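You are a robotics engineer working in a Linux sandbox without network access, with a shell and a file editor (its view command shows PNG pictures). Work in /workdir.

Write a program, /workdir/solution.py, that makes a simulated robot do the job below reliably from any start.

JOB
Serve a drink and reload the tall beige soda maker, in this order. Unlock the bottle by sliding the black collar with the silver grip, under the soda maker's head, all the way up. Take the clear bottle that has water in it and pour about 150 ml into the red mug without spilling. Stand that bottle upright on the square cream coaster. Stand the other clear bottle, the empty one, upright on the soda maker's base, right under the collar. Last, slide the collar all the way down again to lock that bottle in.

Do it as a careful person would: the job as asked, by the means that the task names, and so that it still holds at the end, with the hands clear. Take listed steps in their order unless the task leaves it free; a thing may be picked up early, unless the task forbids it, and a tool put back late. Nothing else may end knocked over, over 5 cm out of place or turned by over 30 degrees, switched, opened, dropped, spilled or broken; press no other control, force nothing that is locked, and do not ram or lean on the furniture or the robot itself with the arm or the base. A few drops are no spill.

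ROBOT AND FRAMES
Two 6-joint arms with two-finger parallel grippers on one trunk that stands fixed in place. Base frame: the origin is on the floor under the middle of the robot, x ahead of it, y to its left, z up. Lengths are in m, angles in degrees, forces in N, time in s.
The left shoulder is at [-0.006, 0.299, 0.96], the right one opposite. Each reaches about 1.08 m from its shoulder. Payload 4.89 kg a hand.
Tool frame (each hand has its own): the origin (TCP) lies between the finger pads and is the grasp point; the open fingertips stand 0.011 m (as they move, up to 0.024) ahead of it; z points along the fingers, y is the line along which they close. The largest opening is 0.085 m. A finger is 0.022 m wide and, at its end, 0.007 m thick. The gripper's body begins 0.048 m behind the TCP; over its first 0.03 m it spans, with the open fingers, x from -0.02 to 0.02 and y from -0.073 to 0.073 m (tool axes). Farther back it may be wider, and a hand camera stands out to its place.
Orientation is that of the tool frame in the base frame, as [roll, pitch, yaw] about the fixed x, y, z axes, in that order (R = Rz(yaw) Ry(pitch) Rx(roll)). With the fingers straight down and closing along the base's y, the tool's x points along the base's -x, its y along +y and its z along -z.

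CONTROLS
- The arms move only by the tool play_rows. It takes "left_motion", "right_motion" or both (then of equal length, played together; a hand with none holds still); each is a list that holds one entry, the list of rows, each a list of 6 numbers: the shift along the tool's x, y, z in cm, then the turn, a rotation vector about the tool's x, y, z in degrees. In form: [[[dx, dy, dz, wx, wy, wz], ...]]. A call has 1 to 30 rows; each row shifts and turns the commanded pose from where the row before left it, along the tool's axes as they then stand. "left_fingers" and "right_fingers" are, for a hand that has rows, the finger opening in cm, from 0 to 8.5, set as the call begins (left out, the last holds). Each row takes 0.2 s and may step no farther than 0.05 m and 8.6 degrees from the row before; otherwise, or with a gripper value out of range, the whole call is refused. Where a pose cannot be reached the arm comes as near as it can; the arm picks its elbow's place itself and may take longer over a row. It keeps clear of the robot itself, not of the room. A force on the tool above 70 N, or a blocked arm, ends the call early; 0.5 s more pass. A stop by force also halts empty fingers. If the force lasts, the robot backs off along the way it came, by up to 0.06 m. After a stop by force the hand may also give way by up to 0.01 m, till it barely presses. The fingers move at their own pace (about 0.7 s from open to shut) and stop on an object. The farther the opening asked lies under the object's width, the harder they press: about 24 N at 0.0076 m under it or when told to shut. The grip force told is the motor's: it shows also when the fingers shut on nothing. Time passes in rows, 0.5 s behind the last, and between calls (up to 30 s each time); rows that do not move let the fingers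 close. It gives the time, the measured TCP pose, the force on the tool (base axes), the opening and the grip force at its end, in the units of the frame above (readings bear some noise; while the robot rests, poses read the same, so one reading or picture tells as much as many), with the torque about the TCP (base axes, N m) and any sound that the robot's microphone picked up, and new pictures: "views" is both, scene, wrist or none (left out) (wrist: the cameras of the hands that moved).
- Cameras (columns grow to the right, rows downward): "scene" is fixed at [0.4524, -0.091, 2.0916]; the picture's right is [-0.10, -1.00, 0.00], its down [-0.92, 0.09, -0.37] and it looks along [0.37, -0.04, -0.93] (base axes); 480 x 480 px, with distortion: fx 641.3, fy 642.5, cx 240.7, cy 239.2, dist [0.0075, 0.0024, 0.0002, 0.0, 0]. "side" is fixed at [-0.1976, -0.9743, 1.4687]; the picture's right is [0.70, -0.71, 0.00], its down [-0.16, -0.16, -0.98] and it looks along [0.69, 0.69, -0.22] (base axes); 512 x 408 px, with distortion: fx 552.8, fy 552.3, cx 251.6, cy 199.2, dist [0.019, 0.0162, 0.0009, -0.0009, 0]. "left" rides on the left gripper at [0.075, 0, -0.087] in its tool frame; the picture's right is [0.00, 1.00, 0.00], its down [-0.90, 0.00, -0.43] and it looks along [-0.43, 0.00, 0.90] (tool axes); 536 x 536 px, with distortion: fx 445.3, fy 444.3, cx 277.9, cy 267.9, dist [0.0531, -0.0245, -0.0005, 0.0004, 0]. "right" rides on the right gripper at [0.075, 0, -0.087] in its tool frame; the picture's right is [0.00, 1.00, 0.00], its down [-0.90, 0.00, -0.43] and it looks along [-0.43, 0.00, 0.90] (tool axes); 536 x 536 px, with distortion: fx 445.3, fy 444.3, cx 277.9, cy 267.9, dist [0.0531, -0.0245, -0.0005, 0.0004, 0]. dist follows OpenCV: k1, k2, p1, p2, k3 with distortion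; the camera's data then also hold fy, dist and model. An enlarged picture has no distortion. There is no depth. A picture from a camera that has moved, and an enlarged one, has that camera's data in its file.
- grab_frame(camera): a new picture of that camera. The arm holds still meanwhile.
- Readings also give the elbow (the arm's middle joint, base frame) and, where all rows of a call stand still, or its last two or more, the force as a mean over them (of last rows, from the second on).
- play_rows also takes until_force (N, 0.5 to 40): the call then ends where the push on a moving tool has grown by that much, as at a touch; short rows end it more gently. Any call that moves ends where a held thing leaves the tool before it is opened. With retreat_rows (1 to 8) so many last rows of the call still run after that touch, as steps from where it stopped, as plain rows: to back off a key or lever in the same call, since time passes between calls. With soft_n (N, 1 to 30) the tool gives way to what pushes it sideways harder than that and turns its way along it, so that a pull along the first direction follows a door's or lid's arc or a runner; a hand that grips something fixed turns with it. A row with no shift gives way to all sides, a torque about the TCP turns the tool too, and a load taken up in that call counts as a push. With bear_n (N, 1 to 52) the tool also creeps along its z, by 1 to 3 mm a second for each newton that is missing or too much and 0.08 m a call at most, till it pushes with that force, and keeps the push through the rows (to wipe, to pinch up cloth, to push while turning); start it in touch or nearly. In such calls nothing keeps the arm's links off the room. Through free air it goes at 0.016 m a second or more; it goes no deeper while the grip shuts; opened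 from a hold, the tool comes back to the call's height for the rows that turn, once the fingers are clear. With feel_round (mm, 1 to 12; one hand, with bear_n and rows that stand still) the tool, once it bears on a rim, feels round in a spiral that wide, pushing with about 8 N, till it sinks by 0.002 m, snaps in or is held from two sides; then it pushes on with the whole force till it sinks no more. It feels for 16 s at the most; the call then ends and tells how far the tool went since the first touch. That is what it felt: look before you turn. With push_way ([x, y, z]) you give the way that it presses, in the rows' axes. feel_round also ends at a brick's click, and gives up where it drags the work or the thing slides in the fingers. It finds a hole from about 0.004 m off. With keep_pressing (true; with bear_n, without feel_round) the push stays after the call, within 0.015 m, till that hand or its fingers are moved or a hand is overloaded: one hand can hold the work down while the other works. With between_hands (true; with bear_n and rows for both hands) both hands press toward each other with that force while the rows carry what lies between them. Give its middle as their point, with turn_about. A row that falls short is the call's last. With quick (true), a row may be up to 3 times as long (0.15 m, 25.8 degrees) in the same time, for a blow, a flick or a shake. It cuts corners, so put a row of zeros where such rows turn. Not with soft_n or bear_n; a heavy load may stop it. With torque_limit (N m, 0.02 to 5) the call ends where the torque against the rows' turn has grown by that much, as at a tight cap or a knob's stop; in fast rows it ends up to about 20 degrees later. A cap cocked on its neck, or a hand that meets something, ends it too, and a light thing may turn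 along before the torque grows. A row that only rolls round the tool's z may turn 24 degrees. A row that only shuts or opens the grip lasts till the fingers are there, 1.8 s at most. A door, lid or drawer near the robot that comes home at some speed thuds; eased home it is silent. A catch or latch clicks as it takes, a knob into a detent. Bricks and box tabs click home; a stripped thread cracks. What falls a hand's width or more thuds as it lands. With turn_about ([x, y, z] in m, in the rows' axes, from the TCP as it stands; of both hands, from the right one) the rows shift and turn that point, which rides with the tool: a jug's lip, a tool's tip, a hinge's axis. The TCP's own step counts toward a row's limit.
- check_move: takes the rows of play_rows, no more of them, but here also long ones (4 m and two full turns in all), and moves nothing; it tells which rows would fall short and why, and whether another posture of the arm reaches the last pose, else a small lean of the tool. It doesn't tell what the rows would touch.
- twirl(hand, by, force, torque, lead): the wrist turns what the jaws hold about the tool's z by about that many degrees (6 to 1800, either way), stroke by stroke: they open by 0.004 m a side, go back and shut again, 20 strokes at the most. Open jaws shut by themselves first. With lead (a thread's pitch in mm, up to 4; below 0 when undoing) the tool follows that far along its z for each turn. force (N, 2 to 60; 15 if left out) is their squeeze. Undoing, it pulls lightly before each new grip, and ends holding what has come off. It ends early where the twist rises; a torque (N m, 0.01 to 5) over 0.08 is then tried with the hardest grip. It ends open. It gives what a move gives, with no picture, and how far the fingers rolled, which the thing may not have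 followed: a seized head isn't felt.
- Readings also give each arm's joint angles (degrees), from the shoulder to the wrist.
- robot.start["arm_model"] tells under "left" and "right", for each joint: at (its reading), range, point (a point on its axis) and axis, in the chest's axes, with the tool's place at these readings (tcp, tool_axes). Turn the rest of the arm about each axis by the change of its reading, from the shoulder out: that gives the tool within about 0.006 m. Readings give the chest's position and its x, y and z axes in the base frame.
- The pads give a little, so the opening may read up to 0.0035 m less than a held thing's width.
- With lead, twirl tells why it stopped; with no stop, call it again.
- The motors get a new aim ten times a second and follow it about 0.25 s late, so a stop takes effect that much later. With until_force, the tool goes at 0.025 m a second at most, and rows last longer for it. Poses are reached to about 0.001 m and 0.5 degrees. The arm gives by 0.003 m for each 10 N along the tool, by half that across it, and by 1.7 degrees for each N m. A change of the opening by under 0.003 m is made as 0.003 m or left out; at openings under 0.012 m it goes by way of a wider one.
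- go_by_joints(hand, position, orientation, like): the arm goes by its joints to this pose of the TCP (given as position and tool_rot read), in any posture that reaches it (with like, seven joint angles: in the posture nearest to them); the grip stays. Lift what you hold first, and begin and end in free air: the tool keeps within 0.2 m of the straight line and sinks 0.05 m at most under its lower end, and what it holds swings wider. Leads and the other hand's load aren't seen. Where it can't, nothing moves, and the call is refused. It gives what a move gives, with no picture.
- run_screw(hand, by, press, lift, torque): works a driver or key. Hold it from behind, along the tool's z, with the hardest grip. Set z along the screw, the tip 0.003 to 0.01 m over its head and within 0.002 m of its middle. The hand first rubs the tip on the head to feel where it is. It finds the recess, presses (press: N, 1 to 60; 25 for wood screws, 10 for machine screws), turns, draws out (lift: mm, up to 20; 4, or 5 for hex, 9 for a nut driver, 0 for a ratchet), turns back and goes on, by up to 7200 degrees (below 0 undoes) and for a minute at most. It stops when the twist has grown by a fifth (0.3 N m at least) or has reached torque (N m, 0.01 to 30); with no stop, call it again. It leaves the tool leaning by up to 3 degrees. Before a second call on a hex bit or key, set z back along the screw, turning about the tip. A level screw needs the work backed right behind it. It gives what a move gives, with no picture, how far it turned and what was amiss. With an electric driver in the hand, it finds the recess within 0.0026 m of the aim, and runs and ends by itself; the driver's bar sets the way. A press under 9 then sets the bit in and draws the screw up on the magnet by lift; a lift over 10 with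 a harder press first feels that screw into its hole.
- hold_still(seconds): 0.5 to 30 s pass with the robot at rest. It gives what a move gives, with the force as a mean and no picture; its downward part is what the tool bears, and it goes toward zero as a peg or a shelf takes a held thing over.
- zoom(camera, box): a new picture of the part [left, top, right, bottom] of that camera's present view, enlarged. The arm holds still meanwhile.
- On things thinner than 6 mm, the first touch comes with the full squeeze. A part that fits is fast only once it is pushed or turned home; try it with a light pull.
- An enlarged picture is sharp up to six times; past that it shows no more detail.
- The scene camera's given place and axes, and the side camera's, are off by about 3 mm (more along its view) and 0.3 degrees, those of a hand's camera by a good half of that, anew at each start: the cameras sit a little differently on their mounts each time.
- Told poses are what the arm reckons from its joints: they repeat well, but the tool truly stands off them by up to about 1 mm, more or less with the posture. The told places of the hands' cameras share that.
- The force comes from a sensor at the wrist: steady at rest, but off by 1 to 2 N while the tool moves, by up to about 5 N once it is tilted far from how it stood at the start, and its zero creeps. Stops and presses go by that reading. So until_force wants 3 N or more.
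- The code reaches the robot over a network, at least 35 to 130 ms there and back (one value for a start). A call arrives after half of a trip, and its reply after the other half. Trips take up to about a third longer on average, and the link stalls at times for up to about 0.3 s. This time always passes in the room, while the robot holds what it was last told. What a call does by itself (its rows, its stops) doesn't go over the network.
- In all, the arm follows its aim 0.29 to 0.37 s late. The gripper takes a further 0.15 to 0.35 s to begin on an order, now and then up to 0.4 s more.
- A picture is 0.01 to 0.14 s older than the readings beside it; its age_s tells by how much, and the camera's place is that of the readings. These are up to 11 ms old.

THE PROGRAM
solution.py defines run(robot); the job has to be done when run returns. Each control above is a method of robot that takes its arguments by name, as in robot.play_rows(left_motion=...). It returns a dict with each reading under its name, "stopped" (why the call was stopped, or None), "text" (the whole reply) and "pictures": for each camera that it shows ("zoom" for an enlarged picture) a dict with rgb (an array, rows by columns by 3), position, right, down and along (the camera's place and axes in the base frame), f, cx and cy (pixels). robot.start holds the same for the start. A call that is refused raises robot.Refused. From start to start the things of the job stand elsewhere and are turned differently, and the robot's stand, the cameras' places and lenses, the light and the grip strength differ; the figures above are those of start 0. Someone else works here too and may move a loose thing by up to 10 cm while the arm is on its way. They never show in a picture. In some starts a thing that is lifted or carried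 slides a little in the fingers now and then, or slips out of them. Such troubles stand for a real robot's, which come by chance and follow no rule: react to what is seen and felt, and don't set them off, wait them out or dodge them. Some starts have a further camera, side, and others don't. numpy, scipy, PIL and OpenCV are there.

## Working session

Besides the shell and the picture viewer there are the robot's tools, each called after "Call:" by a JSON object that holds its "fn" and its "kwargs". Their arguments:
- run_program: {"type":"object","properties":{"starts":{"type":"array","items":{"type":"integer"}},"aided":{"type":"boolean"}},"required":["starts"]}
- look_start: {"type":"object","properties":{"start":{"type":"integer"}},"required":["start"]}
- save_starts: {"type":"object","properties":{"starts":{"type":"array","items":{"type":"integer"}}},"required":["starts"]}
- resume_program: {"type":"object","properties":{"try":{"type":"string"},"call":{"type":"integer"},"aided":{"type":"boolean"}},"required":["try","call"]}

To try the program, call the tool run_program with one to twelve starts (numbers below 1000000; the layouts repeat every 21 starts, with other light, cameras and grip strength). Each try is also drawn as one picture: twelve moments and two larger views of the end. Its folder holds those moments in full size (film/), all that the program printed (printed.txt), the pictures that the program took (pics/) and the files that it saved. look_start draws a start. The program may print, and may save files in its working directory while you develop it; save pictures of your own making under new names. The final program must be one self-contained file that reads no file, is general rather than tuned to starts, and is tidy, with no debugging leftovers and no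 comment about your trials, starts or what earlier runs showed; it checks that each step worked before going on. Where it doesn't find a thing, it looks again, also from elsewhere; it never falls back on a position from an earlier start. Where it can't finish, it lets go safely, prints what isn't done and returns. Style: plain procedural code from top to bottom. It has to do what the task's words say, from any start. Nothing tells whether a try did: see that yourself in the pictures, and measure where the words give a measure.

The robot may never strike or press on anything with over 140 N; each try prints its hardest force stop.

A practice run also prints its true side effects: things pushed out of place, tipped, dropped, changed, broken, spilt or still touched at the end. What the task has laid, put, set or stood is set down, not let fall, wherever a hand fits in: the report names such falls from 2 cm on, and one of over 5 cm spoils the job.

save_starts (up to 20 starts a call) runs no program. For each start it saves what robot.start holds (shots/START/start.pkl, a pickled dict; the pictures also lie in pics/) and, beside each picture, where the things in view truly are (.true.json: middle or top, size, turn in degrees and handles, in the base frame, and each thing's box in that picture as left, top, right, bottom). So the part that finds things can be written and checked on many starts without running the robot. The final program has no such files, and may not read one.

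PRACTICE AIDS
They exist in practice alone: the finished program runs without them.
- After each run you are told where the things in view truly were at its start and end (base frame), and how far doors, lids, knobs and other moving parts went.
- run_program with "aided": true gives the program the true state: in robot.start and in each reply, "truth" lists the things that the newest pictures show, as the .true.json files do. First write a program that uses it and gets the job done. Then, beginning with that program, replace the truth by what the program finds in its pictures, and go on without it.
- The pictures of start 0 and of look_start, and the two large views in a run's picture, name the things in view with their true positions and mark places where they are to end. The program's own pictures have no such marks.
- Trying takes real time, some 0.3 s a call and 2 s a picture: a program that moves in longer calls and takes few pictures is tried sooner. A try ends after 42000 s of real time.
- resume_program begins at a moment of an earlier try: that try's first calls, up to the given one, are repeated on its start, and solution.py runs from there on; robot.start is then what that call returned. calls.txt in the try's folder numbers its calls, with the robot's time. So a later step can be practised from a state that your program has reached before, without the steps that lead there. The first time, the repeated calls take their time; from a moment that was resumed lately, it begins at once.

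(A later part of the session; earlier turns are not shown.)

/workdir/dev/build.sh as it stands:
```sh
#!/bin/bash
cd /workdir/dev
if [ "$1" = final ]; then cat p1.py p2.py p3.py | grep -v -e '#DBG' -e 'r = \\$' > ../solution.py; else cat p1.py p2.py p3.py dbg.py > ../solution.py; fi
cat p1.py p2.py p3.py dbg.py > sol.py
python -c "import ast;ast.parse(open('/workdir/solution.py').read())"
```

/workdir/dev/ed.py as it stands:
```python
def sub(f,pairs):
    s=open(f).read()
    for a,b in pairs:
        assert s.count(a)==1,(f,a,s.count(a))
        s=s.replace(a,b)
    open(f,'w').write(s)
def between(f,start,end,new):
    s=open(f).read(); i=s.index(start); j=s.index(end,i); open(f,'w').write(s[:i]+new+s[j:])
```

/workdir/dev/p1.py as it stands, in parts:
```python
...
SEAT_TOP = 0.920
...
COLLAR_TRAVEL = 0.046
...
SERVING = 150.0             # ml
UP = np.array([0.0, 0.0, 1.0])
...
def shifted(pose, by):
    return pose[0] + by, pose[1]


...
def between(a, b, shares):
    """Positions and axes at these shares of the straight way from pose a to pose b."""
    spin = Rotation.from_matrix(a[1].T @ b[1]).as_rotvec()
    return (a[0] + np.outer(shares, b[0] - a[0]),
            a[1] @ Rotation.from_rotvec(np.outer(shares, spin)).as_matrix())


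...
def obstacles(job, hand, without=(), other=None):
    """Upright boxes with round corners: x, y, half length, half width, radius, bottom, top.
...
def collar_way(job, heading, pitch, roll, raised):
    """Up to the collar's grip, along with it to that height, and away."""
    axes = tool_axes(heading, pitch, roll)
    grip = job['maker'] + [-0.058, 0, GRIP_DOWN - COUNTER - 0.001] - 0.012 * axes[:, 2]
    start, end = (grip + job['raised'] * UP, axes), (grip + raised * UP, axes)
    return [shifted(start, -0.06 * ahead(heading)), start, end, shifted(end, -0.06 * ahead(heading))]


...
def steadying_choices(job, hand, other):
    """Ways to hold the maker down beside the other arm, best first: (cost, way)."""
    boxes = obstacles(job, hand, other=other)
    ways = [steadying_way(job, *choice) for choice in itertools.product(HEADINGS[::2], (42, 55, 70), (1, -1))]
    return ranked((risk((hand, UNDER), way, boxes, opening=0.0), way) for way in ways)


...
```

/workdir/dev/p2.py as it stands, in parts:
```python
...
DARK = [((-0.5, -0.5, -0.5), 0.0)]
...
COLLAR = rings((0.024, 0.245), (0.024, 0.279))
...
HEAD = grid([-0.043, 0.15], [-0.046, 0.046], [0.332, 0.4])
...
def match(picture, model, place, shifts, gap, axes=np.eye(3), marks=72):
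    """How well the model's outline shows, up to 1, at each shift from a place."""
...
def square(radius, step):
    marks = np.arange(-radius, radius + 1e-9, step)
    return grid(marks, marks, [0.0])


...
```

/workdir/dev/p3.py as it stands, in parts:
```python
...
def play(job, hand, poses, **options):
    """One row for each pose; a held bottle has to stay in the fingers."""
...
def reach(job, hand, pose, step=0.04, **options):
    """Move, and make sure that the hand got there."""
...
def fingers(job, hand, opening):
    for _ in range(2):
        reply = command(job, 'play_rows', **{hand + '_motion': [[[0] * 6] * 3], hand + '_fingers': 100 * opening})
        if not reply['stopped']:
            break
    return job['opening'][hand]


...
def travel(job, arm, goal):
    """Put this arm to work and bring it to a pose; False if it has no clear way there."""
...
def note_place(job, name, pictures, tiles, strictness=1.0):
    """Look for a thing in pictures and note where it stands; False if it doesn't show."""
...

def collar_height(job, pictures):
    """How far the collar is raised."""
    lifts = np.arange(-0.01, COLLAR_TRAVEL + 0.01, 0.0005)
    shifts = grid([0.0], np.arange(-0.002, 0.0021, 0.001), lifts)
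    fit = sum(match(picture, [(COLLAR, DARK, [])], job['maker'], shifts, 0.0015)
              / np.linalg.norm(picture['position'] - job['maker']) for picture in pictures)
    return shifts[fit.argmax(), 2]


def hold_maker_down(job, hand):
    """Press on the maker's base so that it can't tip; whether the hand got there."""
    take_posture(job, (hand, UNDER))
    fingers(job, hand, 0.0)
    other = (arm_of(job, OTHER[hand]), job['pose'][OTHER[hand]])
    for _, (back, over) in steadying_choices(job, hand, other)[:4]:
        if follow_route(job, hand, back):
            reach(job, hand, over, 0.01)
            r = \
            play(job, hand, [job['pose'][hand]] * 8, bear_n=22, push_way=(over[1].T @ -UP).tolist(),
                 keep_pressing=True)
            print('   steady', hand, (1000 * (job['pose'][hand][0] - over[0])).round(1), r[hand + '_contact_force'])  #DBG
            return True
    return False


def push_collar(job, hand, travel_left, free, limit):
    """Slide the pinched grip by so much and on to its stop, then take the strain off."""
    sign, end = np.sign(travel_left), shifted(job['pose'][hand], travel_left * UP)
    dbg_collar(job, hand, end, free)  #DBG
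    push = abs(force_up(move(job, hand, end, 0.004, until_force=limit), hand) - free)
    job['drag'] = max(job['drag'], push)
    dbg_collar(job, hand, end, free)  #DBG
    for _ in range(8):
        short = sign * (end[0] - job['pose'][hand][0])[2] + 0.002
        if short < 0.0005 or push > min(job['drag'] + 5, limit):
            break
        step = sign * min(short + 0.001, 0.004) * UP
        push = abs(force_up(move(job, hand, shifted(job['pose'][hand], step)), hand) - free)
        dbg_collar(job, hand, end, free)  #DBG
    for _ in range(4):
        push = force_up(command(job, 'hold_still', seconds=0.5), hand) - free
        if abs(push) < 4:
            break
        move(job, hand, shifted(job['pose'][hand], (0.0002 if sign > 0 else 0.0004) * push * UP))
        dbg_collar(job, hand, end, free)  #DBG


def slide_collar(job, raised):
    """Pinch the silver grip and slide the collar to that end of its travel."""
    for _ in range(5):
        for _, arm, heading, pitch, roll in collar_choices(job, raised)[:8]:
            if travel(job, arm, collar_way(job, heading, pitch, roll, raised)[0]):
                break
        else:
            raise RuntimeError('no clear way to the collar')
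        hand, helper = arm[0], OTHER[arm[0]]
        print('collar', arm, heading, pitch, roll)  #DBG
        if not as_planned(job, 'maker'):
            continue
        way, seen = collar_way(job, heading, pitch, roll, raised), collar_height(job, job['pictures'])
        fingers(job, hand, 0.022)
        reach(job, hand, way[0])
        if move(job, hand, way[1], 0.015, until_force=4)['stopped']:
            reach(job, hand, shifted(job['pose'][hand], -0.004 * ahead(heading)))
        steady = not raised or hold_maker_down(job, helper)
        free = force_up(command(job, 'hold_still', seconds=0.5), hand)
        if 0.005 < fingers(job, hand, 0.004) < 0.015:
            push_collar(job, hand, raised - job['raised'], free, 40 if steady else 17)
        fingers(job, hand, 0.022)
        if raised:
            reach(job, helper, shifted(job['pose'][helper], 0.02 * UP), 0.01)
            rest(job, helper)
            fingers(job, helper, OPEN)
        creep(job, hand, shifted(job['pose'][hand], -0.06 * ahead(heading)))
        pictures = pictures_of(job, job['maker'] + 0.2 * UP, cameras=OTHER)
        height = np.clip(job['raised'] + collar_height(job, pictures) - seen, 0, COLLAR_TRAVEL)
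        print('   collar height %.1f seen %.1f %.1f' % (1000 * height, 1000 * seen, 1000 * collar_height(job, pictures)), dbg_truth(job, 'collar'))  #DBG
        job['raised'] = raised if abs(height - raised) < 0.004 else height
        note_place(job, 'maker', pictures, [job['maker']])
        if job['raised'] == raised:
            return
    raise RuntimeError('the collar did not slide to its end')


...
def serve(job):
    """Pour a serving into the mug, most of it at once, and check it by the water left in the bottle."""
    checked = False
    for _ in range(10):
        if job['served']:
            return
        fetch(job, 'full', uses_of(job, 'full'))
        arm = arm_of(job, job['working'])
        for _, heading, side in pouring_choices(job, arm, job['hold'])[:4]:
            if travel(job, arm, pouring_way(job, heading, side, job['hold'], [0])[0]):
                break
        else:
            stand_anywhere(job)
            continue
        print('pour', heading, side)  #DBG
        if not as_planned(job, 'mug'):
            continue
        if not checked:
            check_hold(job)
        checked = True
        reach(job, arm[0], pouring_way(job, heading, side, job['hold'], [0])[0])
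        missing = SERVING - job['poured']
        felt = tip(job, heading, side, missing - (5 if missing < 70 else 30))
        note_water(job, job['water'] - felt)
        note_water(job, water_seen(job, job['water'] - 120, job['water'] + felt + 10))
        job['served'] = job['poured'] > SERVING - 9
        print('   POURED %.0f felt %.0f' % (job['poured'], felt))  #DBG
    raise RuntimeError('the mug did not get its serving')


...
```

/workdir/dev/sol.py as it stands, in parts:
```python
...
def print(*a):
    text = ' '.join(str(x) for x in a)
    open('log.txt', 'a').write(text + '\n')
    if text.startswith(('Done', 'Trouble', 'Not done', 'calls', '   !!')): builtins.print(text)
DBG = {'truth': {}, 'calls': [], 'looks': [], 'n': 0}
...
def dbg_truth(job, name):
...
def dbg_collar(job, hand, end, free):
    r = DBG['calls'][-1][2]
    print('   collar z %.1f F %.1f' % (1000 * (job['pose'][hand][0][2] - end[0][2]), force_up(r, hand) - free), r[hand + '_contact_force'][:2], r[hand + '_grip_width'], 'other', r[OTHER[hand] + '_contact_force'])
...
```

```bash
cd /workdir/dev; cp p1.py p2.py p3.py old2/; grep -n -A3 -B3 "steady" ../runs/022_start109/log.txt | cut -c1-220 | head -20; python - <<'E'
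from ed import *
between('p3.py','def collar_height','def hold_maker_down','''def collar_height(job, pictures):
    """How far the collar is raised."""
    def fit(lift):
        model = [(COLLAR + lift * UP, DARK, [HEAD])]
        return sum(match(picture, model, job['maker'], square(0.003, 0.001), 0.0015).max()
                   / np.linalg.norm(picture['position'] - job['maker']) for picture in pictures)

    return max(np.arange(0, COLLAR_TRAVEL + 0.0001, 0.001), key=fit)


''')
sub('p3.py',[
('''            r = \\
            play(job, hand, [job['pose'][hand]] * 8, bear_n=22, push_way=(over[1].T @ -UP).tolist(),
                 keep_pressing=True)
            print('   steady', hand, (1000 * (job['pose'][hand][0] - over[0])).round(1), r[hand + '_contact_force'])  #DBG
            return True
''','''            reply = play(job, hand, [job['pose'][hand]] * 8, bear_n=22, push_way=(over[1].T @ -UP).tolist(),
                         keep_pressing=True)
            print('   steady', hand, (1000 * (job['pose'][hand][0] - over[0])).round(1), reply[hand + '_contact_force'])  #DBG
            if not reply['stopped']:
                return True
            reach(job, hand, back, 0.01)
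'''),
('''def push_collar(job, hand, travel_left, free, limit):
    """Slide the pinched grip by so much and on to its stop, then take the strain off."""
    sign, end = np.sign(travel_left), shifted(job['pose'][hand], travel_left * UP)
''','''def push_collar(job, hand, raised, free, limit):
    """Slide the pinched grip to that end and on to its stop, take the strain off, and note where it is."""
    sign, end = 1 if raised else -1, shifted(job['pose'][hand], (raised - job['raised']) * UP)
'''),
('''(0.0002 if sign > 0 else 0.0004) * push * UP))
        dbg_collar(job, hand, end, free)  #DBG
''','''(0.0002 if raised else 0.0004) * push * UP))
        dbg_collar(job, hand, end, free)  #DBG
    short = sign * (end[0] - job['pose'][hand][0])[2]
    job['raised'] = raised if short < 0.003 else raised - sign * short
'''),
('''    """Pinch the silver grip and slide the collar to that end of its travel."""''',
 '''    """Pinch the silver grip and slide the collar to that end; it has to be seen there, or felt there again."""'''),
('''        way, seen = collar_way(job, heading, pitch, roll, raised), collar_height(job, job['pictures'])
''','''        way, before = collar_way(job, heading, pitch, roll, raised), job['raised']
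'''),
('''        if 0.005 < fingers(job, hand, 0.004) < 0.015:
            push_collar(job, hand, raised - job['raised'], free, 40 if steady else 17)
''','''        pinched = 0.005 < fingers(job, hand, 0.004) < 0.015
        if pinched:
            push_collar(job, hand, raised, free, 40 if steady else 17)
'''),
('''        height = np.clip(job['raised'] + collar_height(job, pictures) - seen, 0, COLLAR_TRAVEL)
        print('   collar height %.1f seen %.1f %.1f' % (1000 * height, 1000 * seen, 1000 * collar_height(job, pictures)), dbg_truth(job, 'collar'))  #DBG
        job['raised'] = raised if abs(height - raised) < 0.004 else height
        note_place(job, 'maker', pictures, [job['maker']])
        if job['raised'] == raised:
            return
''','''        seen = collar_height(job, pictures)
        print('   collar height %.1f seen %.1f' % (1000 * job['raised'], 1000 * seen), dbg_truth(job, 'collar'))  #DBG
        if not pinched:
            job['raised'] = seen
        note_place(job, 'maker', pictures, [job['maker']])
        if pinched and job['raised'] == raised and (abs(seen - raised) < 0.008 or before == raised):
            return
'''),
("missing - (5 if missing < 70 else 30))","missing if missing < 70 else missing - 30)"),
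("job['poured'] > SERVING - 9","job['poured'] > SERVING - 5"),
])
sub('p1.py',[('''    boxes = obstacles(job, hand, other=other)
    ways = [steadying''','''    boxes = obstacles(job, hand, other=other)
    boxes[boxes[:, 6] > SEAT_TOP, 6] += 0.02        # the arm sinks as it presses
    ways = [steadying''')])
E
./build.sh; cat tplan.py; (python tplan.py 0 > a.txt 2>&1 &  python tplan.py 1 > b.txt 2>&1; wait); cat a.txt b.txt | cut -c1-200
```

```text
6-   jug     #5 score 1.02 [0.00 0.35 0.69] n 2 [ 0.769 -0.509] 
7-collar ('left', 1) -15 0 -90
8-   maker   #11 score 2.34 [0.87 0.76 0.56] n 5 err [-0.1  1.1] kept [0.6 1.6] 
9:   steady right [-0.6  0.8 -8.4] [-4.9, -0.5, 10.5]
10-   !!    call 19 stopped: stopped (right hand): the arm was blocked (forearm on something outside); the commanded pose is now the measured one
11-   collar z -46.0 F 0.4 [-2.0, 0.0] 0.0095 other [-2.9, 2.9, -2.2]
12-   collar z 0.1 F -13.6 [-0.9, 1.1] 0.01 other [-2.2, 2.7, -1.7]
import sys,pickle
from sol import *
from builtins import print
L=pickle.load(open('layouts.pkl','rb'))
def mk(l):
    P=lambda v,z=COUNTER: np.r_[v,z]
    return dict(maker=P(l['seat']),full=P(l['seat'],SEAT_TOP),empty=P(l['empty']),mug=P(l['mug']),handle=l['handle'],coaster=P(l['coaster']),press=P(l['press']),jug=P(l['jug']),raised=0,held=None,served=False,
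      wrist={h:UNDER for h in OTHER},opening={h:OPEN for h in OTHER})
def sim(job,only_collar=False):
    out=''
    def rt(arm,a,b,hold=None,op=OPEN,other=None):
        r=route(arm,a,b,obstacles(job,arm[0],other=other),hold,op); return '[%s]'%(len(r) if r else 'FAIL')
    nm=lambda arm: arm[0][0]+('O' if arm[1]==OVER else 'U')
    for raised in (COLLAR_TRAVEL,'full','empty',0):
        if not isinstance(raised,str):
            c=collar_choices(job,raised)
            if not c: return out+' FAIL collar'
            cost,arm,h,p,r=c[0]; w=collar_way(job,h,p,r,raised); job['wrist'][arm[0]]=arm[1]
            out+=' col %s%d/%d/%d %.1f'%(nm(arm),h,p,r,cost)+rt(arm,resting(arm),w[0],None,0.024)
            if raised:
                o=OTHER[arm[0]]; job['opening'][arm[0]]=0.01; s=steadying_choices(job,o,(arm,w[1]))
                if s:
                    z=s[0][1][1][1][:,2]
                    out+=' st %d/%d/%+.2f %.1f'%(round(heading_of(z)),round(np.degrees(np.arcsin(-z[2]))),s[0][1][1][0][1]-job['maker'][1],s[0][0])+rt((o,UNDER),resting((o,UNDER)),s[0][1][0],None,0.0,(arm,w[1]))
                else: out+=' NOSTEADY'
                job['opening'][arm[0]]=OPEN
                if only_collar: return out
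            job['raised']=raised
            continue
        name=raised
        if name=='full':
            sp=spot_aside(job)
            if sp is not None: out+=' ASIDE%s'%sp[:2].round(2); job['empty']=sp
        grip=None
        for k in range(8):
            uses=uses_of(job,name)
            if not job['held']:
                c=taking_plans(job,name,uses)
                if not c: return out+' FAIL '+name
                cost,grip,spot=c[0]; _,arm,hold=GRIPS[grip]; job['wrist'][arm[0]]=arm[1]
                c,h=standing_choices(job,name,job[name],arm,hold)[0]
                out+=' | %s %s G%d %d %.1f'%(name[0],nm(arm),grip%6,h,c)+rt(arm,resting(arm),grasp_way(job[name],h,hold)[0])
                at=setting_way(job,job[name],h,hold)[0]; job['held']=name
            else:
                c=grip_plans(job,name,uses,np.where(np.arange(len(GRIPS))==grip,0,np.inf))
                if not c: return out+' FAIL2 '+name
                spot=c[0][2]
            if spot is None and uses[0] is None:
                c,h,s=pouring_choices(job,arm,hold)[0]; w=pouring_way(job,h,s,hold,[0])[0]
                out+=' pour %d/%d %.1f'%(h,s,c)+rt(arm,at,w,hold); at=w; job['served']=True
                continue
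            to=uses[-1] if spot is None else spot
            c,h=standing_choices(job,name,to,arm,hold)[0]
            out+=' %s %d %.1f'%('set' if spot is None else 'SPOT%s'%spot[:2].round(2),h,c)+rt(arm,at,setting_way(job,to,h,hold)[0],hold)
            job['held']=None;job[name]=to
            out+=rt(arm,grasp_way(to,h,hold)[0],resting(arm))
            if spot is None: break
    return out
if __name__=='__main__':
    for s in range(int(sys.argv[1]),21,2):
        t=time.time();o=sim(mk(L[s]),len(sys.argv)>2);print(s,o,'%.0fs'%(time.time()-t),flush=True)
0  col rO15/0/90 1.3[1] st -45/42/+0.05 0.6[2] | f lO G0 -22 0.8[1] pour -22/1 0.7[1] set 0 0.3[2][1] | e rU G4 -15 1.2[1] set 15 0.6[1][1] col rO15/0/-90 1.0[1] 7s
2  col rO0/0/90 1.2[1] st -60/42/+0.05 0.6[2] | f lO G0 -15 0.7[1] pour -60/-1 0.5[3] set 0 0.3[2][1] | e rO G2 22 0.3[1] set 37 1.1[1][1] col rO15/0/90 1.1[1] 10s
4  col lO0/0/-90 2.2[1] st 60/55/-0.04 1.6[2] | f lO G0 -15 0.7[1] pour 0/1 0.5[1] set 0 0.3[1][1] | e rU G4 0 0.8[1] set 45 1.8[1][2] col lO-30/0/-90 2.4[1] 9s
6  col rU15/0/90 2.4[1] st -60/42/+0.05 0.5[2] | f lO G0 -7 0.6[1] pour 0/-1 0.6[3] set 0 0.3[3][1] | e rU G5 15 0.2[1] set 30 1.4[1][1] col lO15/0/90 1.3[1] 11s
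8  col rO15/0/90 1.2[1] st -60/42/+0.05 0.5[2] | f rO G1 7 0.7[1] pour 22/1 0.5[1] set 0 0.3[1][1] | e rO G1 0 0.3[1] set 30 0.9[1][2] col rO30/0/90 1.1[1] 8s
10  col lO-30/0/-90 1.5[1] st 30/42/-0.04 0.5[1] | f lO G0 -15 0.7[1] SPOT[ 0.75 -0.04] 0 0.2[1][1] | f rO G1 0 0.2[1] pour 0/1 0.5[1] set 7 0.3[1][1] | e rU G4 0 0.9[1] set 22 0.7[1][1] col lO0/0/90 
12  col rU0/15/90 2.5[1] st -60/42/+0.05 0.5[2] | f lO G0 -37 1.2[1] SPOT[ 0.69 -0.04] -7 0.2[2][1] | f rO G1 0 0.2[1] pour 22/1 0.6[1] set 7 0.3[2][1] | e rU G4 0 0.3[1] set 7 0.6[1][1] col rO15/0/90
14  col rU15/15/-90 2.9[1] st -60/42/+0.05 0.5[2] | f lO G0 -30 0.8[1] pour -52/-1 0.6[3] set 0 0.3[2][1] | e lU G3 -82 0.6[2] set -15 0.6[1][1] col lO0/0/-90 1.0[1] 12s
16  col rO15/0/90 1.2[1] st -45/42/+0.05 0.5[2] | f lO G0 -7 0.6[1] pour -60/-1 0.5[2] set -30 0.4[3][1] | e lU G5 -60 1.1[2] set -22 0.7[1][1] col lO0/0/-90 1.0[1] 10s
18  col rO15/0/90 1.2[1] st -45/42/+0.05 0.5[2] ASIDE[0.69 0.12] | f rO G1 30 0.8[1] pour 30/1 0.4[1] set 0 0.3[1][1] | e lO G0 0 0.2[1] set -15 0.6[1][1] col lO0/0/-90 0.9[1] 19s
20  col rO0/0/90 1.2[1] st -60/42/+0.05 0.6[2] | f rO G1 -7 1.2[1] pour 0/1 0.5[2] set 0 0.3[1][1] | e lO G0 -60 0.4[2] set -15 0.6[1][1] col lO0/0/-90 0.9[1] 8s
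1  col rO15/0/-90 1.3[1] st -60/42/+0.05 0.6[2] | f lO G0 -15 0.6[1] pour -82/-1 0.9[3] set 0 0.3[2][1] | e rO G1 22 0.2[1] set 45 1.2[1][2] col lO-30/0/-90 1.3[1] 13s
3  col rU15/15/-90 2.7[1] st -60/42/+0.05 0.5[2] | f lO G0 -22 1.1[1] pour -60/-1 0.6[3] set 0 0.3[2][1] | e lU G3 -90 1.4[2] set -45 1.1[1][1] col lO-30/0/-90 1.8[1] 10s
5  col rO15/0/90 1.3[1] st -60/42/+0.05 0.5[2] | f lO G0 -15 0.6[1] pour -67/-1 0.6[2] set 0 0.3[2][1] | e rO G1 0 0.2[1] set 22 0.7[1][1] col lO15/0/90 1.0[1] 10s
7  col rU0/15/90 2.6[1] st -60/42/+0.05 0.6[2] | f lO G0 -37 1.4[1] pour -7/-1 0.5[3] set 0 0.3[3][1] | e rU G4 60 0.4[1] set 30 0.8[1][1] col rO15/0/90 1.1[1] 9s
9  col rO0/0/-90 1.4[1] st -75/42/+0.05 0.7[2] | f lO G0 -30 1.1[1] pour -67/-1 0.6[2] set 0 0.3[2][1] | e rU G4 75 0.5[1] set 7 0.7[1][1] col rO15/0/90 1.0[1] 8s
11  col rU30/0/90 2.6[1] st -45/42/+0.05 0.5[2] | f lO G0 0 0.6[1] pour -30/-1 0.5[3] set 0 0.3[2][1] | e lU G5 -45 1.5[2] set -22 0.7[2][1] col lO-15/0/-90 1.0[1] 9s
13  col lO-30/0/-90 1.8[1] st 30/42/-0.04 0.8[1] | f lO G0 0 0.6[1] pour 0/1 0.5[2] set 0 0.3[1][1] | e rU G4 -22 0.3[1] set 45 1.7[1][1] col lO15/0/90 1.8[1] 7s
15  col rU30/15/-90 2.6[1] st -45/42/+0.05 0.5[2] | f lO G0 -7 0.6[1] pour 0/-1 0.6[3] set 0 0.4[3][1] | e rO G1 30 0.3[1] SPOT[ 0.75 -0.18] 0 0.2[1][1] | e lO G0 -7 0.2[1] set -30 0.7[3][2] col lO-30
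17  col rO15/0/-90 1.3[1] st -60/42/+0.05 0.6[2] | f lO G0 -15 0.7[1] pour -75/-1 0.7[3] set 0 0.4[2][1] | e rU G4 7 0.4[1] set 52 1.9[1][2] col rO30/0/90 1.6[1] 10s
19  col rO15/0/90 1.3[1] st -60/42/+0.05 0.6[2] | f lO G0 -22 0.9[1] pour -15/1 0.9[1] set 0 0.4[1][1] | e rU G4 -15 1.1[1] set 45 1.2[1][1] col rO15/0/90 1.2[1] 8s
```

Call:
{"fn": "run_program", "kwargs": {"starts": [17,109,204,212,220,228], "aided": true}}

```text
start 17: the program ran to its end; ended at 323 s after 176 calls; force stops 0; side effects: none; picture: runs/023_start17/film.png
truly, at the start (base frame, m): bottle collar middle [0.912, 0.07, 1.159], slid to 0.046 (shut 0.0, open 0.046); soda bottle middle [0.929, 0.07, 1.031], turned 0.0 degrees; mug middle [0.789, -0.201, 0.942], turned -106.0 degrees; transfer coaster middle [0.774, 0.087, 0.902], turned -142.0 degrees; soda bottle middle [0.823, -0.064, 1.011], turned -76.0 degrees; soda maker seat top [0.929, 0.07, 0.921], turned -90.0 degrees
truly, at the end (base frame, m): bottle collar middle [0.912, 0.071, 1.159], slid to 0.046 (shut 0.0, open 0.046); soda bottle middle [0.777, 0.086, 1.016], turned 11.0 degrees; mug middle [0.789, -0.201, 0.942], turned -106.0 degrees; transfer coaster middle [0.774, 0.087, 0.902], turned -142.0 degrees; soda bottle middle [0.93, 0.07, 1.031], turned -13.0 degrees; soda maker seat top [0.929, 0.071, 0.921], turned -90.0 degrees
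truly, parts that move: bottle collar slides from 0 (shut) to 46 (open) mm: 46 at the start, -0 to 46 on the way, 46 at the end; soda maker gas key slides from 0 (shut) to 8 (open) mm: -0 at the start, -0 to -0 on the way, -0 at the end; citrus press lever turns from 0 (shut) to 60 (open) degrees: -0 at the start, -0 to -0 on the way, -0 at the end; baking counter first fourth drawer slides from 0 (shut) to 432 (open) mm: 0 at the start, 0 to 0 on the way, 0 at the end; coffee mill crank turns from 0 (shut) to 360 (open) degrees: -0 at the start, -0 to -0 on the way, -0 at the end; baking counter first third drawer slides from 0 (shut) to 432 (open) mm: 0 at the start, 0 to 0 on the way, 0 at the end
Trouble: it found no way there; nothing moved.
Done: about 160 ml served, and the soda maker is reloaded.
calls 175 looks 55 t 323.1 cpu 34

start 109: the program ran to its end; ended at 301 s after 160 calls; force stops 0; side effects: none; picture: runs/023_start109/film.png
truly, at the start (base frame, m): bottle collar middle [0.968, 0.091, 1.159], slid to 0.046 (shut 0.0, open 0.046); soda bottle middle [0.985, 0.091, 1.031], turned 0.0 degrees; mug middle [0.765, -0.267, 0.942], turned -16.0 degrees; transfer coaster middle [0.807, 0.102, 0.902], turned -160.0 degrees; soda bottle middle [1.026, -0.031, 1.011], turned 169.0 degrees; soda maker seat top [0.985, 0.091, 0.921], turned -90.0 degrees
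truly, at the end (base frame, m): bottle collar middle [0.968, 0.091, 1.159], slid to 0.046 (shut 0.0, open 0.046); soda bottle middle [0.81, 0.103, 1.016], turned 15.0 degrees; mug middle [0.765, -0.267, 0.942], turned -16.0 degrees; transfer coaster middle [0.807, 0.102, 0.902], turned -159.0 degrees; soda bottle middle [0.987, 0.092, 1.031], turned -147.0 degrees; soda maker seat top [0.985, 0.091, 0.921], turned -90.0 degrees
truly, parts that move: bottle collar slides from 0 (shut) to 46 (open) mm: 46 at the start, -0 to 46 on the way, 46 at the end; soda maker gas key slides from 0 (shut) to 8 (open) mm: -0 at the start, -0 to -0 on the way, -0 at the end; coffee mill crank turns from 0 (shut) to 360 (open) degrees: -0 at the start, -0 to -0 on the way, -0 at the end; citrus press lever turns from 0 (shut) to 60 (open) degrees: -0 at the start, -0 to -0 on the way, -0 at the end; baking counter first fourth drawer slides from 0 (shut) to 432 (open) mm: 0 at the start, 0 to 0 on the way, 0 at the end; baking counter first third drawer slides from 0 (shut) to 432 (open) mm: 0 at the start, 0 to 0 on the way, 0 at the end
Done: about 149 ml served, and the soda maker is reloaded.
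calls 160 looks 52 t 301.0 cpu 32

start 204: the program ran to its end; ended at 347 s after 193 calls; force stops 0; side effects: none; picture: runs/023_start204/film.png
truly, at the start (base frame, m): bottle collar middle [0.968, 0.151, 1.159], slid to 0.046 (shut 0.0, open 0.046); soda bottle middle [0.985, 0.151, 1.031], turned 0.0 degrees; mug middle [0.699, 0.017, 0.942], turned -172.0 degrees; transfer coaster middle [0.705, 0.153, 0.902], turned -122.0 degrees; soda bottle middle [0.922, -0.03, 1.011], turned 106.0 degrees; soda maker seat top [0.985, 0.151, 0.921], turned -90.0 degrees
truly, at the end (base frame, m): bottle collar middle [0.969, 0.151, 1.159], slid to 0.046 (shut 0.0, open 0.046); soda bottle middle [0.708, 0.155, 1.016], turned 0.0 degrees; mug middle [0.699, 0.017, 0.942], turned -172.0 degrees; transfer coaster middle [0.705, 0.153, 0.902], turned -122.0 degrees; soda bottle middle [0.978, 0.145, 1.031], turned 137.0 degrees; soda maker seat top [0.986, 0.151, 0.921], turned -90.0 degrees
truly, parts that move: bottle collar slides from 0 (shut) to 46 (open) mm: 46 at the start, -0 to 46 on the way, 46 at the end; soda maker gas key slides from 0 (shut) to 8 (open) mm: -0 at the start, -0 to -0 on the way, -0 at the end; citrus press lever turns from 0 (shut) to 60 (open) degrees: -0 at the start, -0 to -0 on the way, -0 at the end; baking counter first fourth drawer slides from 0 (shut) to 432 (open) mm: 0 at the start, 0 to 0 on the way, 0 at the end; coffee mill crank turns from 0 (shut) to 360 (open) degrees: -0 at the start, -0 to -0 on the way, -0 at the end; baking counter first third drawer slides from 0 (shut) to 432 (open) mm: 0 at the start, 0 to 0 on the way, 0 at the end
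Done: about 152 ml served, and the soda maker is reloaded.
calls 193 looks 56 t 346.9 cpu 37

start 212: the program ran to its end; ended at 294 s after 167 calls; force stops 0; side effects: none; picture: runs/023_start212/film.png
truly, at the start (base frame, m): bottle collar middle [0.918, 0.02, 1.159], slid to 0.046 (shut 0.0, open 0.046); soda bottle middle [0.935, 0.02, 1.031], turned 0.0 degrees; mug middle [0.704, -0.091, 0.942], turned -67.0 degrees; transfer coaster middle [0.751, 0.087, 0.902], turned 156.0 degrees; soda bottle middle [0.974, -0.117, 1.011], turned -66.0 degrees; soda maker seat top [0.935, 0.02, 0.921], turned -90.0 degrees
truly, at the end (base frame, m): bottle collar middle [0.918, 0.02, 1.159], slid to 0.046 (shut 0.0, open 0.046); soda bottle middle [0.753, 0.085, 1.016], turned 13.0 degrees; mug middle [0.704, -0.091, 0.942], turned -67.0 degrees; transfer coaster middle [0.751, 0.087, 0.902], turned 156.0 degrees; soda bottle middle [0.933, 0.019, 1.031], turned -59.0 degrees; soda maker seat top [0.935, 0.02, 0.921], turned -90.0 degrees
truly, parts that move: bottle collar slides from 0 (shut) to 46 (open) mm: 46 at the start, -0 to 46 on the way, 46 at the end; soda maker gas key slides from 0 (shut) to 8 (open) mm: -0 at the start, -0 to -0 on the way, -0 at the end; citrus press lever turns from 0 (shut) to 60 (open) degrees: -0 at the start, -0 to -0 on the way, -0 at the end; baking counter first fourth drawer slides from 0 (shut) to 432 (open) mm: 0 at the start, 0 to 0 on the way, 0 at the end; coffee mill crank turns from 0 (shut) to 360 (open) degrees: -0 at the start, -0 to -0 on the way, -0 at the end; baking counter first third drawer slides from 0 (shut) to 432 (open) mm: 0 at the start, 0 to 0 on the way, 0 at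 the end
Done: about 149 ml served, and the soda maker is reloaded.
calls 167 looks 55 t 293.7 cpu 32

start 220: the program ran to its end; ended at 354 s after 195 calls; force stops 0; side effects: none; picture: runs/023_start220/film.png
truly, at the start (base frame, m): bottle collar middle [0.968, 0.074, 1.159], slid to 0.046 (shut 0.0, open 0.046); soda bottle middle [0.985, 0.074, 1.031], turned 0.0 degrees; mug middle [0.787, -0.359, 0.942], turned -91.0 degrees; transfer coaster middle [0.759, 0.175, 0.902], turned 115.0 degrees; soda bottle middle [1.028, -0.046, 1.011], turned -2.0 degrees; soda maker seat top [0.985, 0.074, 0.921], turned -90.0 degrees
truly, at the end (base frame, m): bottle collar middle [0.968, 0.074, 1.159], slid to 0.046 (shut 0.0, open 0.046); soda bottle middle [0.759, 0.174, 1.016], turned 22.0 degrees; mug middle [0.787, -0.359, 0.942], turned -91.0 degrees; transfer coaster middle [0.759, 0.175, 0.902], turned 116.0 degrees; soda bottle middle [0.986, 0.075, 1.031], turned 14.0 degrees; soda maker seat top [0.985, 0.074, 0.921], turned -90.0 degrees
truly, parts that move: bottle collar slides from 0 (shut) to 46 (open) mm: 46 at the start, -0 to 46 on the way, 46 at the end; soda maker gas key slides from 0 (shut) to 8 (open) mm: -0 at the start, -0 to -0 on the way, -0 at the end; citrus press lever turns from 0 (shut) to 60 (open) degrees: -0 at the start, -0 to -0 on the way, -0 at the end; baking counter first fourth drawer slides from 0 (shut) to 432 (open) mm: 0 at the start, 0 to 0 on the way, 0 at the end; baking counter first third drawer slides from 0 (shut) to 432 (open) mm: 0 at the start, 0 to 0 on the way, 0 at the end; milk frother key slides from 0 (shut) to 3 (open) mm: -0 at the start, -0 to -0 on the way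, -0 at the end; coffee mill crank turns from 0 (shut) to 360 (open) degrees: -0 at the start, -0 to -0 on the way, -0 at the end
Done: about 159 ml served, and the soda maker is reloaded.
calls 195 looks 68 t 354.1 cpu 42

start 228: the program ran to its end; ended at 357 s after 199 calls; force stops 0; side effects: none; picture: runs/023_start228/film.png
truly, at the start (base frame, m): bottle collar middle [0.901, 0.07, 1.159], slid to 0.046 (shut 0.0, open 0.046); soda bottle middle [0.918, 0.07, 1.031], turned 0.0 degrees; mug middle [0.679, -0.258, 0.942], turned 7.0 degrees; transfer coaster middle [0.806, -0.082, 0.902], turned -123.0 degrees; soda bottle middle [0.964, -0.1, 1.011], turned -174.0 degrees; soda maker seat top [0.918, 0.07, 0.921], turned -90.0 degrees
truly, at the end (base frame, m): bottle collar middle [0.901, 0.07, 1.159], slid to 0.046 (shut 0.0, open 0.046); soda bottle middle [0.812, -0.083, 1.016], turned -36.0 degrees; mug middle [0.679, -0.258, 0.942], turned 7.0 degrees; transfer coaster middle [0.806, -0.082, 0.902], turned -123.0 degrees; soda bottle middle [0.917, 0.069, 1.031], turned 172.0 degrees; soda maker seat top [0.918, 0.07, 0.921], turned -90.0 degrees
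truly, parts that move: bottle collar slides from 0 (shut) to 46 (open) mm: 46 at the start, -0 to 46 on the way, 46 at the end; soda maker gas key slides from 0 (shut) to 8 (open) mm: -0 at the start, -0 to -0 on the way, -0 at the end; citrus press lever turns from 0 (shut) to 60 (open) degrees: -0 at the start, -0 to -0 on the way, -0 at the end; baking counter first fourth drawer slides from 0 (shut) to 432 (open) mm: 0 at the start, 0 to 0 on the way, 0 at the end; coffee mill crank turns from 0 (shut) to 360 (open) degrees: -0 at the start, -0 to -0 on the way, -0 at the end; baking counter first third drawer slides from 0 (shut) to 432 (open) mm: 0 at the start, 0 to 0 on the way, 0 at the end
Done: about 142 ml served, and the soda maker is reloaded.
calls 199 looks 71 t 356.6 cpu 50
```

```bash
cd /workdir; cat runs/023_start204/log.txt | cut -c1-200 | tail -50; echo ------; grep -n -B12 -A8 Trouble runs/023_start17/log.txt | cut -c1-200
```

```text
   water 545 score 0.41 #58
   hold #58 slide 0.0 height 110 w 0.0765 left [-0.9, 1.3, 0.2] tilt 0
pour 0.0 -1
   mug     #65 score 0.78 [0.00 0.00 0.63] n 4 err [ 6.2 -3.9] kept [1.2 1.1] handle 187.5 -172.0 
   water 547 score 0.30 #66
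   hold #66 slide -0.5 height 110 w 0.0765 left [0.1, 0.6, -0.4] tilt 0
   tilt 77.5 -> 84.1 wanted 120 146.0 183.48623853211012
   log [(1.1, 142.7), (2.1, 119.3), (3.2, 101.9), (4.3, 92.8), (5.3, 82.6), (6.4, 77.5), (7.5, 72.4), (8.5, 69.3), (9.6, 64.2)] missing -2
   water 421 score 0.33 #80
   POURED 124 felt 122
pour 0.0 -1
   mug     #84 score 0.81 [0.00 0.00 0.66] n 4 err [ 6.2 -3.9] kept [1.2 1. ] handle 187.5 -172.0 
   tilt 81.8 -> 85.1 wanted 26 174.7 30.581039755351682
   log [(1.2, 23.4), (2.3, 18.3), (3.3, 14.3), (4.4, 9.2)] missing 0
   water 365 score 0.29 #93
   POURED 179 felt 26
stand full coaster 0.0
   coaster #100 score 1.25 [0.00 0.62 0.48] n 4 err [ 3.5 -0.1] kept [2.  0.5] 
   water 365 score 0.29 #101
   hold #101 slide 0.0 height 110 w 0.0759 left [-1.7, 1.6, -5.7] tilt 1
   touch stopped in row 17  foot 5.6 [1.7, 2.3, 2.5]
   touch stopped in row 4 ( foot 5.7 [1.4, 1.8, 2.6]
   water 393 score 0.27 #106
   POURED by touch 152
   full    #111 score 1.09 [0.39 0.22 0.32] n 3 err [ 4.  -1.5] kept [-1.  -0.9] 
take empty ('left', 1) 0 -60.0 None
   empty   #119 score 1.39 [0.10 0.34 0.81] n 6 err [5.6 0.6] kept [ 3.3 -0.4] 
   hold #126 slide -2.0 height 110 w 0.0792 left [-0.7, 0.4, 0.0] tilt 0
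stand empty maker -30.0
   maker   #132 score 1.22 [0.00 0.43 0.64] n 5 err [5.5 1.5] kept [0.9 1.4] 
   hold #135 slide 0.0 height 110 w 0.0792 left [-0.7, 1.1, 0.5] tilt 0
   touch stopped in row 20  foot 0.1 [0.0, 0.6, 5.9]
   empty   #144 score 0.96 [0.41 0.55 -0.16] n 2 err [-5.1 -1.6] kept [-0.9 -2. ] 
   neck offset [-9.8 -7.7  0. ] true [-1. -3.]
   touch stopped in row 8 ( foot 0.1 [-0.4, 0.1, 4.7]
   neck offset [1.6 1.1 0. ] true [8. 6.]
collar ('left', 1) -30 0 -90
   maker   #172 score 2.04 [0.79 0.45 0.64] n 6 err [5.9 1.4] kept [0.4 1.1] 
   collar z 46.0 F 1.3 [-1.0, 0.7] 0.0099 other [0.9, -1.2, -1.5]
   collar z 8.5 F 19.0 [0.9, 1.0] 0.0099 other [0.5, -1.8, -1.3]
   collar z 4.7 F 19.3 [1.7, 0.8] 0.0099 other [0.7, -1.6, -1.4]
   collar z 0.7 F 18.4 [1.7, 0.8] 0.0099 other [0.4, -1.7, -1.2]
   collar z -0.5 F 23.7 [2.2, 0.8] 0.0099 other [0.7, -1.5, -1.3]
   collar z -0.6 F 27.8 [2.7, 0.5] 0.0096 other [0.8, -1.4, -1.3]
   collar z -0.1 F 8.9 [0.2, 0.7] 0.0099 other [0.6, -1.7, -1.3]
   collar z 0.3 F 3.3 [-2.3, 1.0] 0.0099 other [0.9, -1.5, -1.1]
   collar height 0.0 seen 2.0 0.0
   maker   #192 score 1.58 [0.85 0.56] n 6 err [5.4 1.1] kept [0.4 0.9] 
Done: about 152 ml served, and the soda maker is reloaded.
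calls 193 looks 56 t 346.9 cpu 37
------
1-   maker   #5 score 1.86 [0.81 0.40 0.67] n 3 err [ 1. -0.] kept [ 0.4 -2. ] 
2-   mug     #5 score 2.38 [0.86 0.79 0.72] n 3 err [ 0.5 -3.2] kept [ 1.5 -4.8] handle 255.0 -106.0 
3-   coaster #5 score 2.75 [0.96 0.84 0.94] n 3 err [ 1. -2.] kept [ 1.6 -2.4] 
4-   empty   #5 score 1.58 [0.62 0.53 0.44] n 3 err [ 2. -1.] kept [ 1.5 -2.5] 
5-   press   #5 score 2.26 [0.64 0.63 0.98] n 3 [ 1.001 -0.252] 
6-   NOT FOUND jug     #5 score 0.22 [0.00 0.23 0.00] [ 0.715 -0.54   0.9  ] None
7-   jug     #10 score 0.65 [0.11 0.52 0.00] n 1 [ 0.709 -0.53 ] 
8:Trouble: it found no way there; nothing moved.
9-collar ('right', 1) 15 0 -90
10-   maker   #20 score 2.46 [0.82 0.78 0.71] n 4 err [ 0.4 -2. ] kept [ 0.1 -0.3] 
11-   steady left [-0.5 -0.2 -8.9] [0.9, -1.6, 21.6]
12-   collar z -46.0 F 0.3 [3.6, -0.4] 0.0096 other [1.6, -1.9, 21.3]
13-   collar z -0.9 F -13.4 [0.8, -0.7] 0.0096 other [-0.3, -1.6, 22.0]
14-   collar z 0.1 F -19.1 [-0.7, -0.8] 0.0096 other [-0.5, -1.3, 22.3]
15-   collar z 0.0 F -14.9 [0.2, -0.3] 0.0096 other [-0.1, -1.7, 22.1]
16-   collar z -0.1 F -4.1 [1.7, 0.3] 0.0096 other [0.7, -1.4, 21.6]
```

View /workdir/runs/023_start204/film.png

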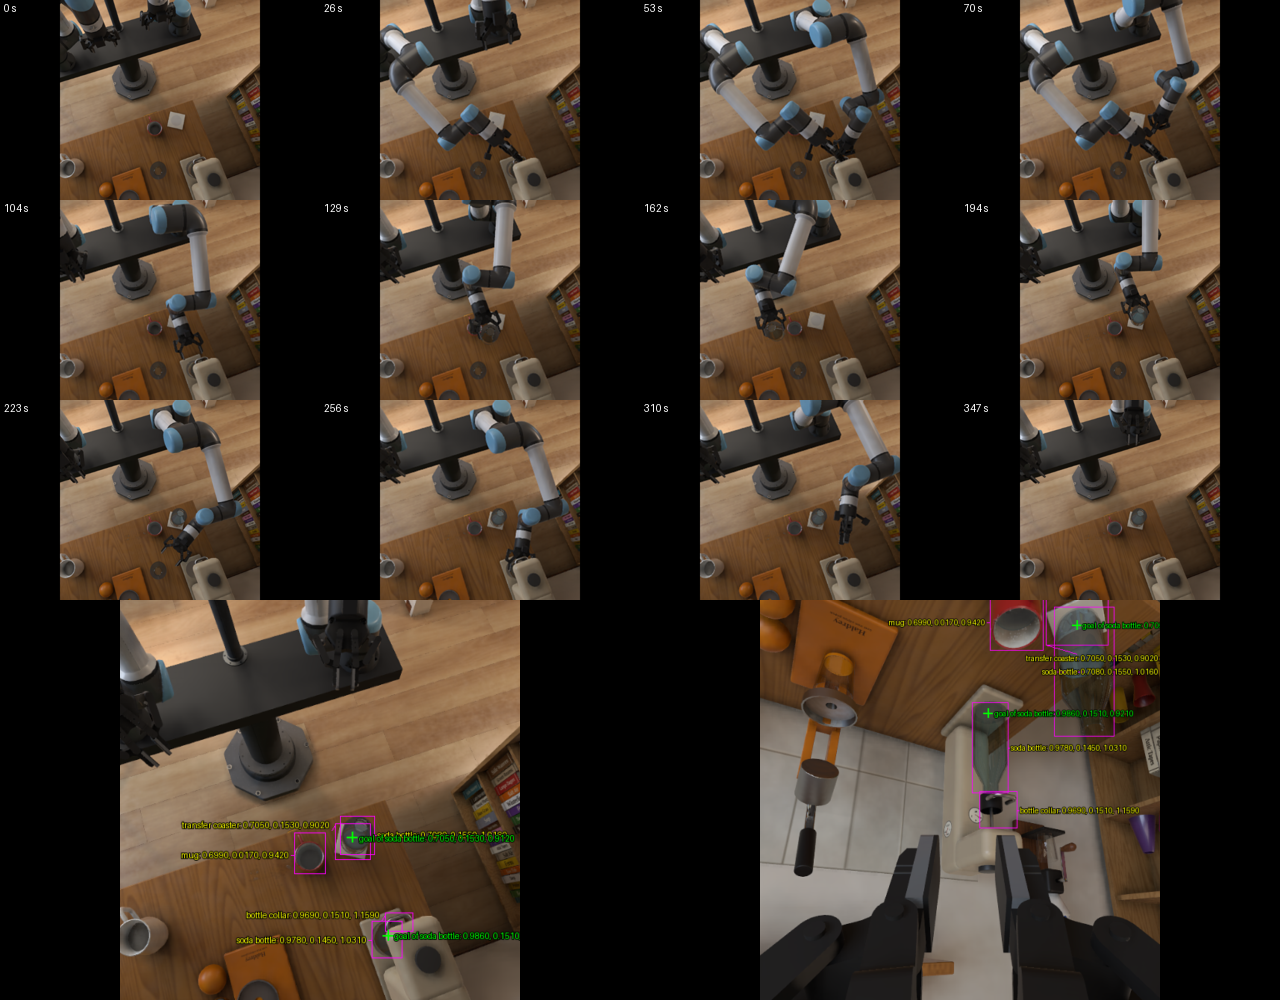

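```bash
cd /workdir/dev; cat rp.py; ls ../runs/023_start204/pics | grep zoom; grep -h "neck offset" ../runs/0{16,17,18,22,23}*/log.txt | cut -c1-80 | tr '\n' ';'
```

```text
import pickle,glob,re,sys,json,builtins
import sol
from sol import *
from cam import load
print=builtins.print
np.set_printoptions(precision=3,suppress=True,linewidth=200)
def looks(run):
    d=glob.glob('/workdir/runs/%s'%run)[0]
    D=pickle.load(open(d+'/dbg.pkl','rb'))
    fs=[f for f in sorted(glob.glob(d+'/pics/*.png')) if '/000_' not in f]
    out={}
    for (n,cam,job,truth),f in zip(D['looks'],fs):
        out[n]=(f,cam,job,truth)
    return out,D
def pic(L,n):
    f,cam,job,truth=L[n]; return prepare(job,load(f))
def draw(p,items=(),gain=1.3):
    im=np.clip(p['rgb'][:,:,::-1]*gain,0,255).astype(np.uint8).copy()
    im[np.isnan(p['log'][...,0])]//=2; im[np.isnan(p['log'][...,0]),0]+=60
    for model,place,axes in items:
        for part,_,_ in model:
            q,_=outline(p,part@axes.T+place,40)
            for u in project(p,q): cv2.circle(im,(int(round(u[0])),int(round(u[1]))),1,(0,255,255),-1)
    return im
def sheet(ims,n=4,S=400,out='/workdir/dev/g.png',labels=None):
    o=[]
    for i,im in enumerate(ims):
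        sc=S/max(im.shape[:2]); im=cv2.resize(im,None,fx=sc,fy=sc,interpolation=cv2.INTER_AREA if sc<1 else cv2.INTER_CUBIC)
        z=np.zeros((S,S,3),np.uint8); z[:im.shape[0],:im.shape[1]]=im[:S,:S]
        if labels: cv2.putText(z,str(labels[i]),(5,18),0,0.55,(0,255,0),2)
        o.append(z)
    while len(o)%n: o.append(np.zeros_like(o[0]))
    cv2.imwrite(out,np.vstack([np.hstack(o[i:i+n]) for i in range(0,len(o),n)]))
I=np.eye(3)
def show(run,ns,n=4,S=400):
    L,D=looks(run);ims=[]
    for k in ns:
        job=L[k][2];it=[]
        for name in('maker','mug','full','empty'):
            if name in job: it.append((model_of(job,name),*(held_pose(job) if name==job['held'] else (job[name],I))))
        ims.append(draw(pic(L,k),it))
    sheet(ims,n,S,labels=['%d %s'%(k,L[k][1]) for k in ns])
if __name__=='__main__':
    if len(sys.argv)==2: print({k:v[1][0] for k,v in looks(sys.argv[1])[0].items()})
    else: show(sys.argv[1],[int(a) for a in sys.argv[2:]],*( (3,536) if len(sys.argv)<=8 else (4,400)))
176_zoom.json
176_zoom.png
177_zoom.json
177_zoom.png
194_zoom.json
194_zoom.png
195_zoom.json
195_zoom.png
   neck offset [5.  0.8 0. ] true [5. 0.];   neck offset [ 0.9 -1.6  0. ] true [ 0. -2.];   neck offset [0.9 2.2 0. ] true [3. 2.];   neck offset [1.8 3.1 0. ] true [3. 3.];   neck offset [-0.2 -0.5  0. ] true [ 1. -1.];   neck offset [-6.3 -6.4  0. ] true [ 1. -1.];   neck offset [-0.6  1.2  0. ] true [6. 6.];   neck offset [0.9 1.1 0. ] true [1. 0.];   neck offset [ 0.3 -1.1  0. ] true [3. 0.];   neck offset [-11.   -3.8   0. ] true [-5.  1.];   neck offset [-1.3 -0.2  0. ] true [5. 5.];   neck offset [-3.2  0.7  0. ] true [-2.  0.];   neck offset [-0.2  0.4  0. ] true [1. 0.];   neck offset [0.4 1.8 0. ] true [0. 2.];   neck offset [4.3 0.1 0. ] true [5. 0.];   neck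 offset [-1.9  1.8  0. ] true [0. 1.];   neck offset [-2.7  0.8  0. ] true [-2.  1.];   neck offset [-0.  -1.1  0. ] true [-1. -1.];   neck offset [ 0.7 -0.2  0. ] true [0. 0.];   neck offset [-1.3 -0.   0. ] true [-1.  0.];   neck offset [ 4.7 -1.4  0. ] true [ 5. -1.];   neck offset [ 0.4 -0.1  0. ] true [1. 0.];   neck offset [-1.6 -1.6  0. ] true [-2. -2.];   neck offset [-6.3  0.9  0. ] true [-7.  0.];   neck offset [ 0.2 -0.9  0. ] true [-1. -2.];   neck offset [0.9 1.1 0. ] true [0. 1.];   neck offset [-2.4 -0.2  0. ] true [-2. -1.];   neck offset [-1.  1.  0.] true [-1.  1.];   neck offset [-9.8 -7.7  0. ] true [-1. -3.];   neck offset [1.6 1.1 0. ] true [8. 6.];   neck offset [1.6 1.  0. ] true [2. 1.];   neck offset [0.1 0.1 0. ] true [-1. -1.];   neck offset [2.5 0.9 0. ] true [1. 1.];
```

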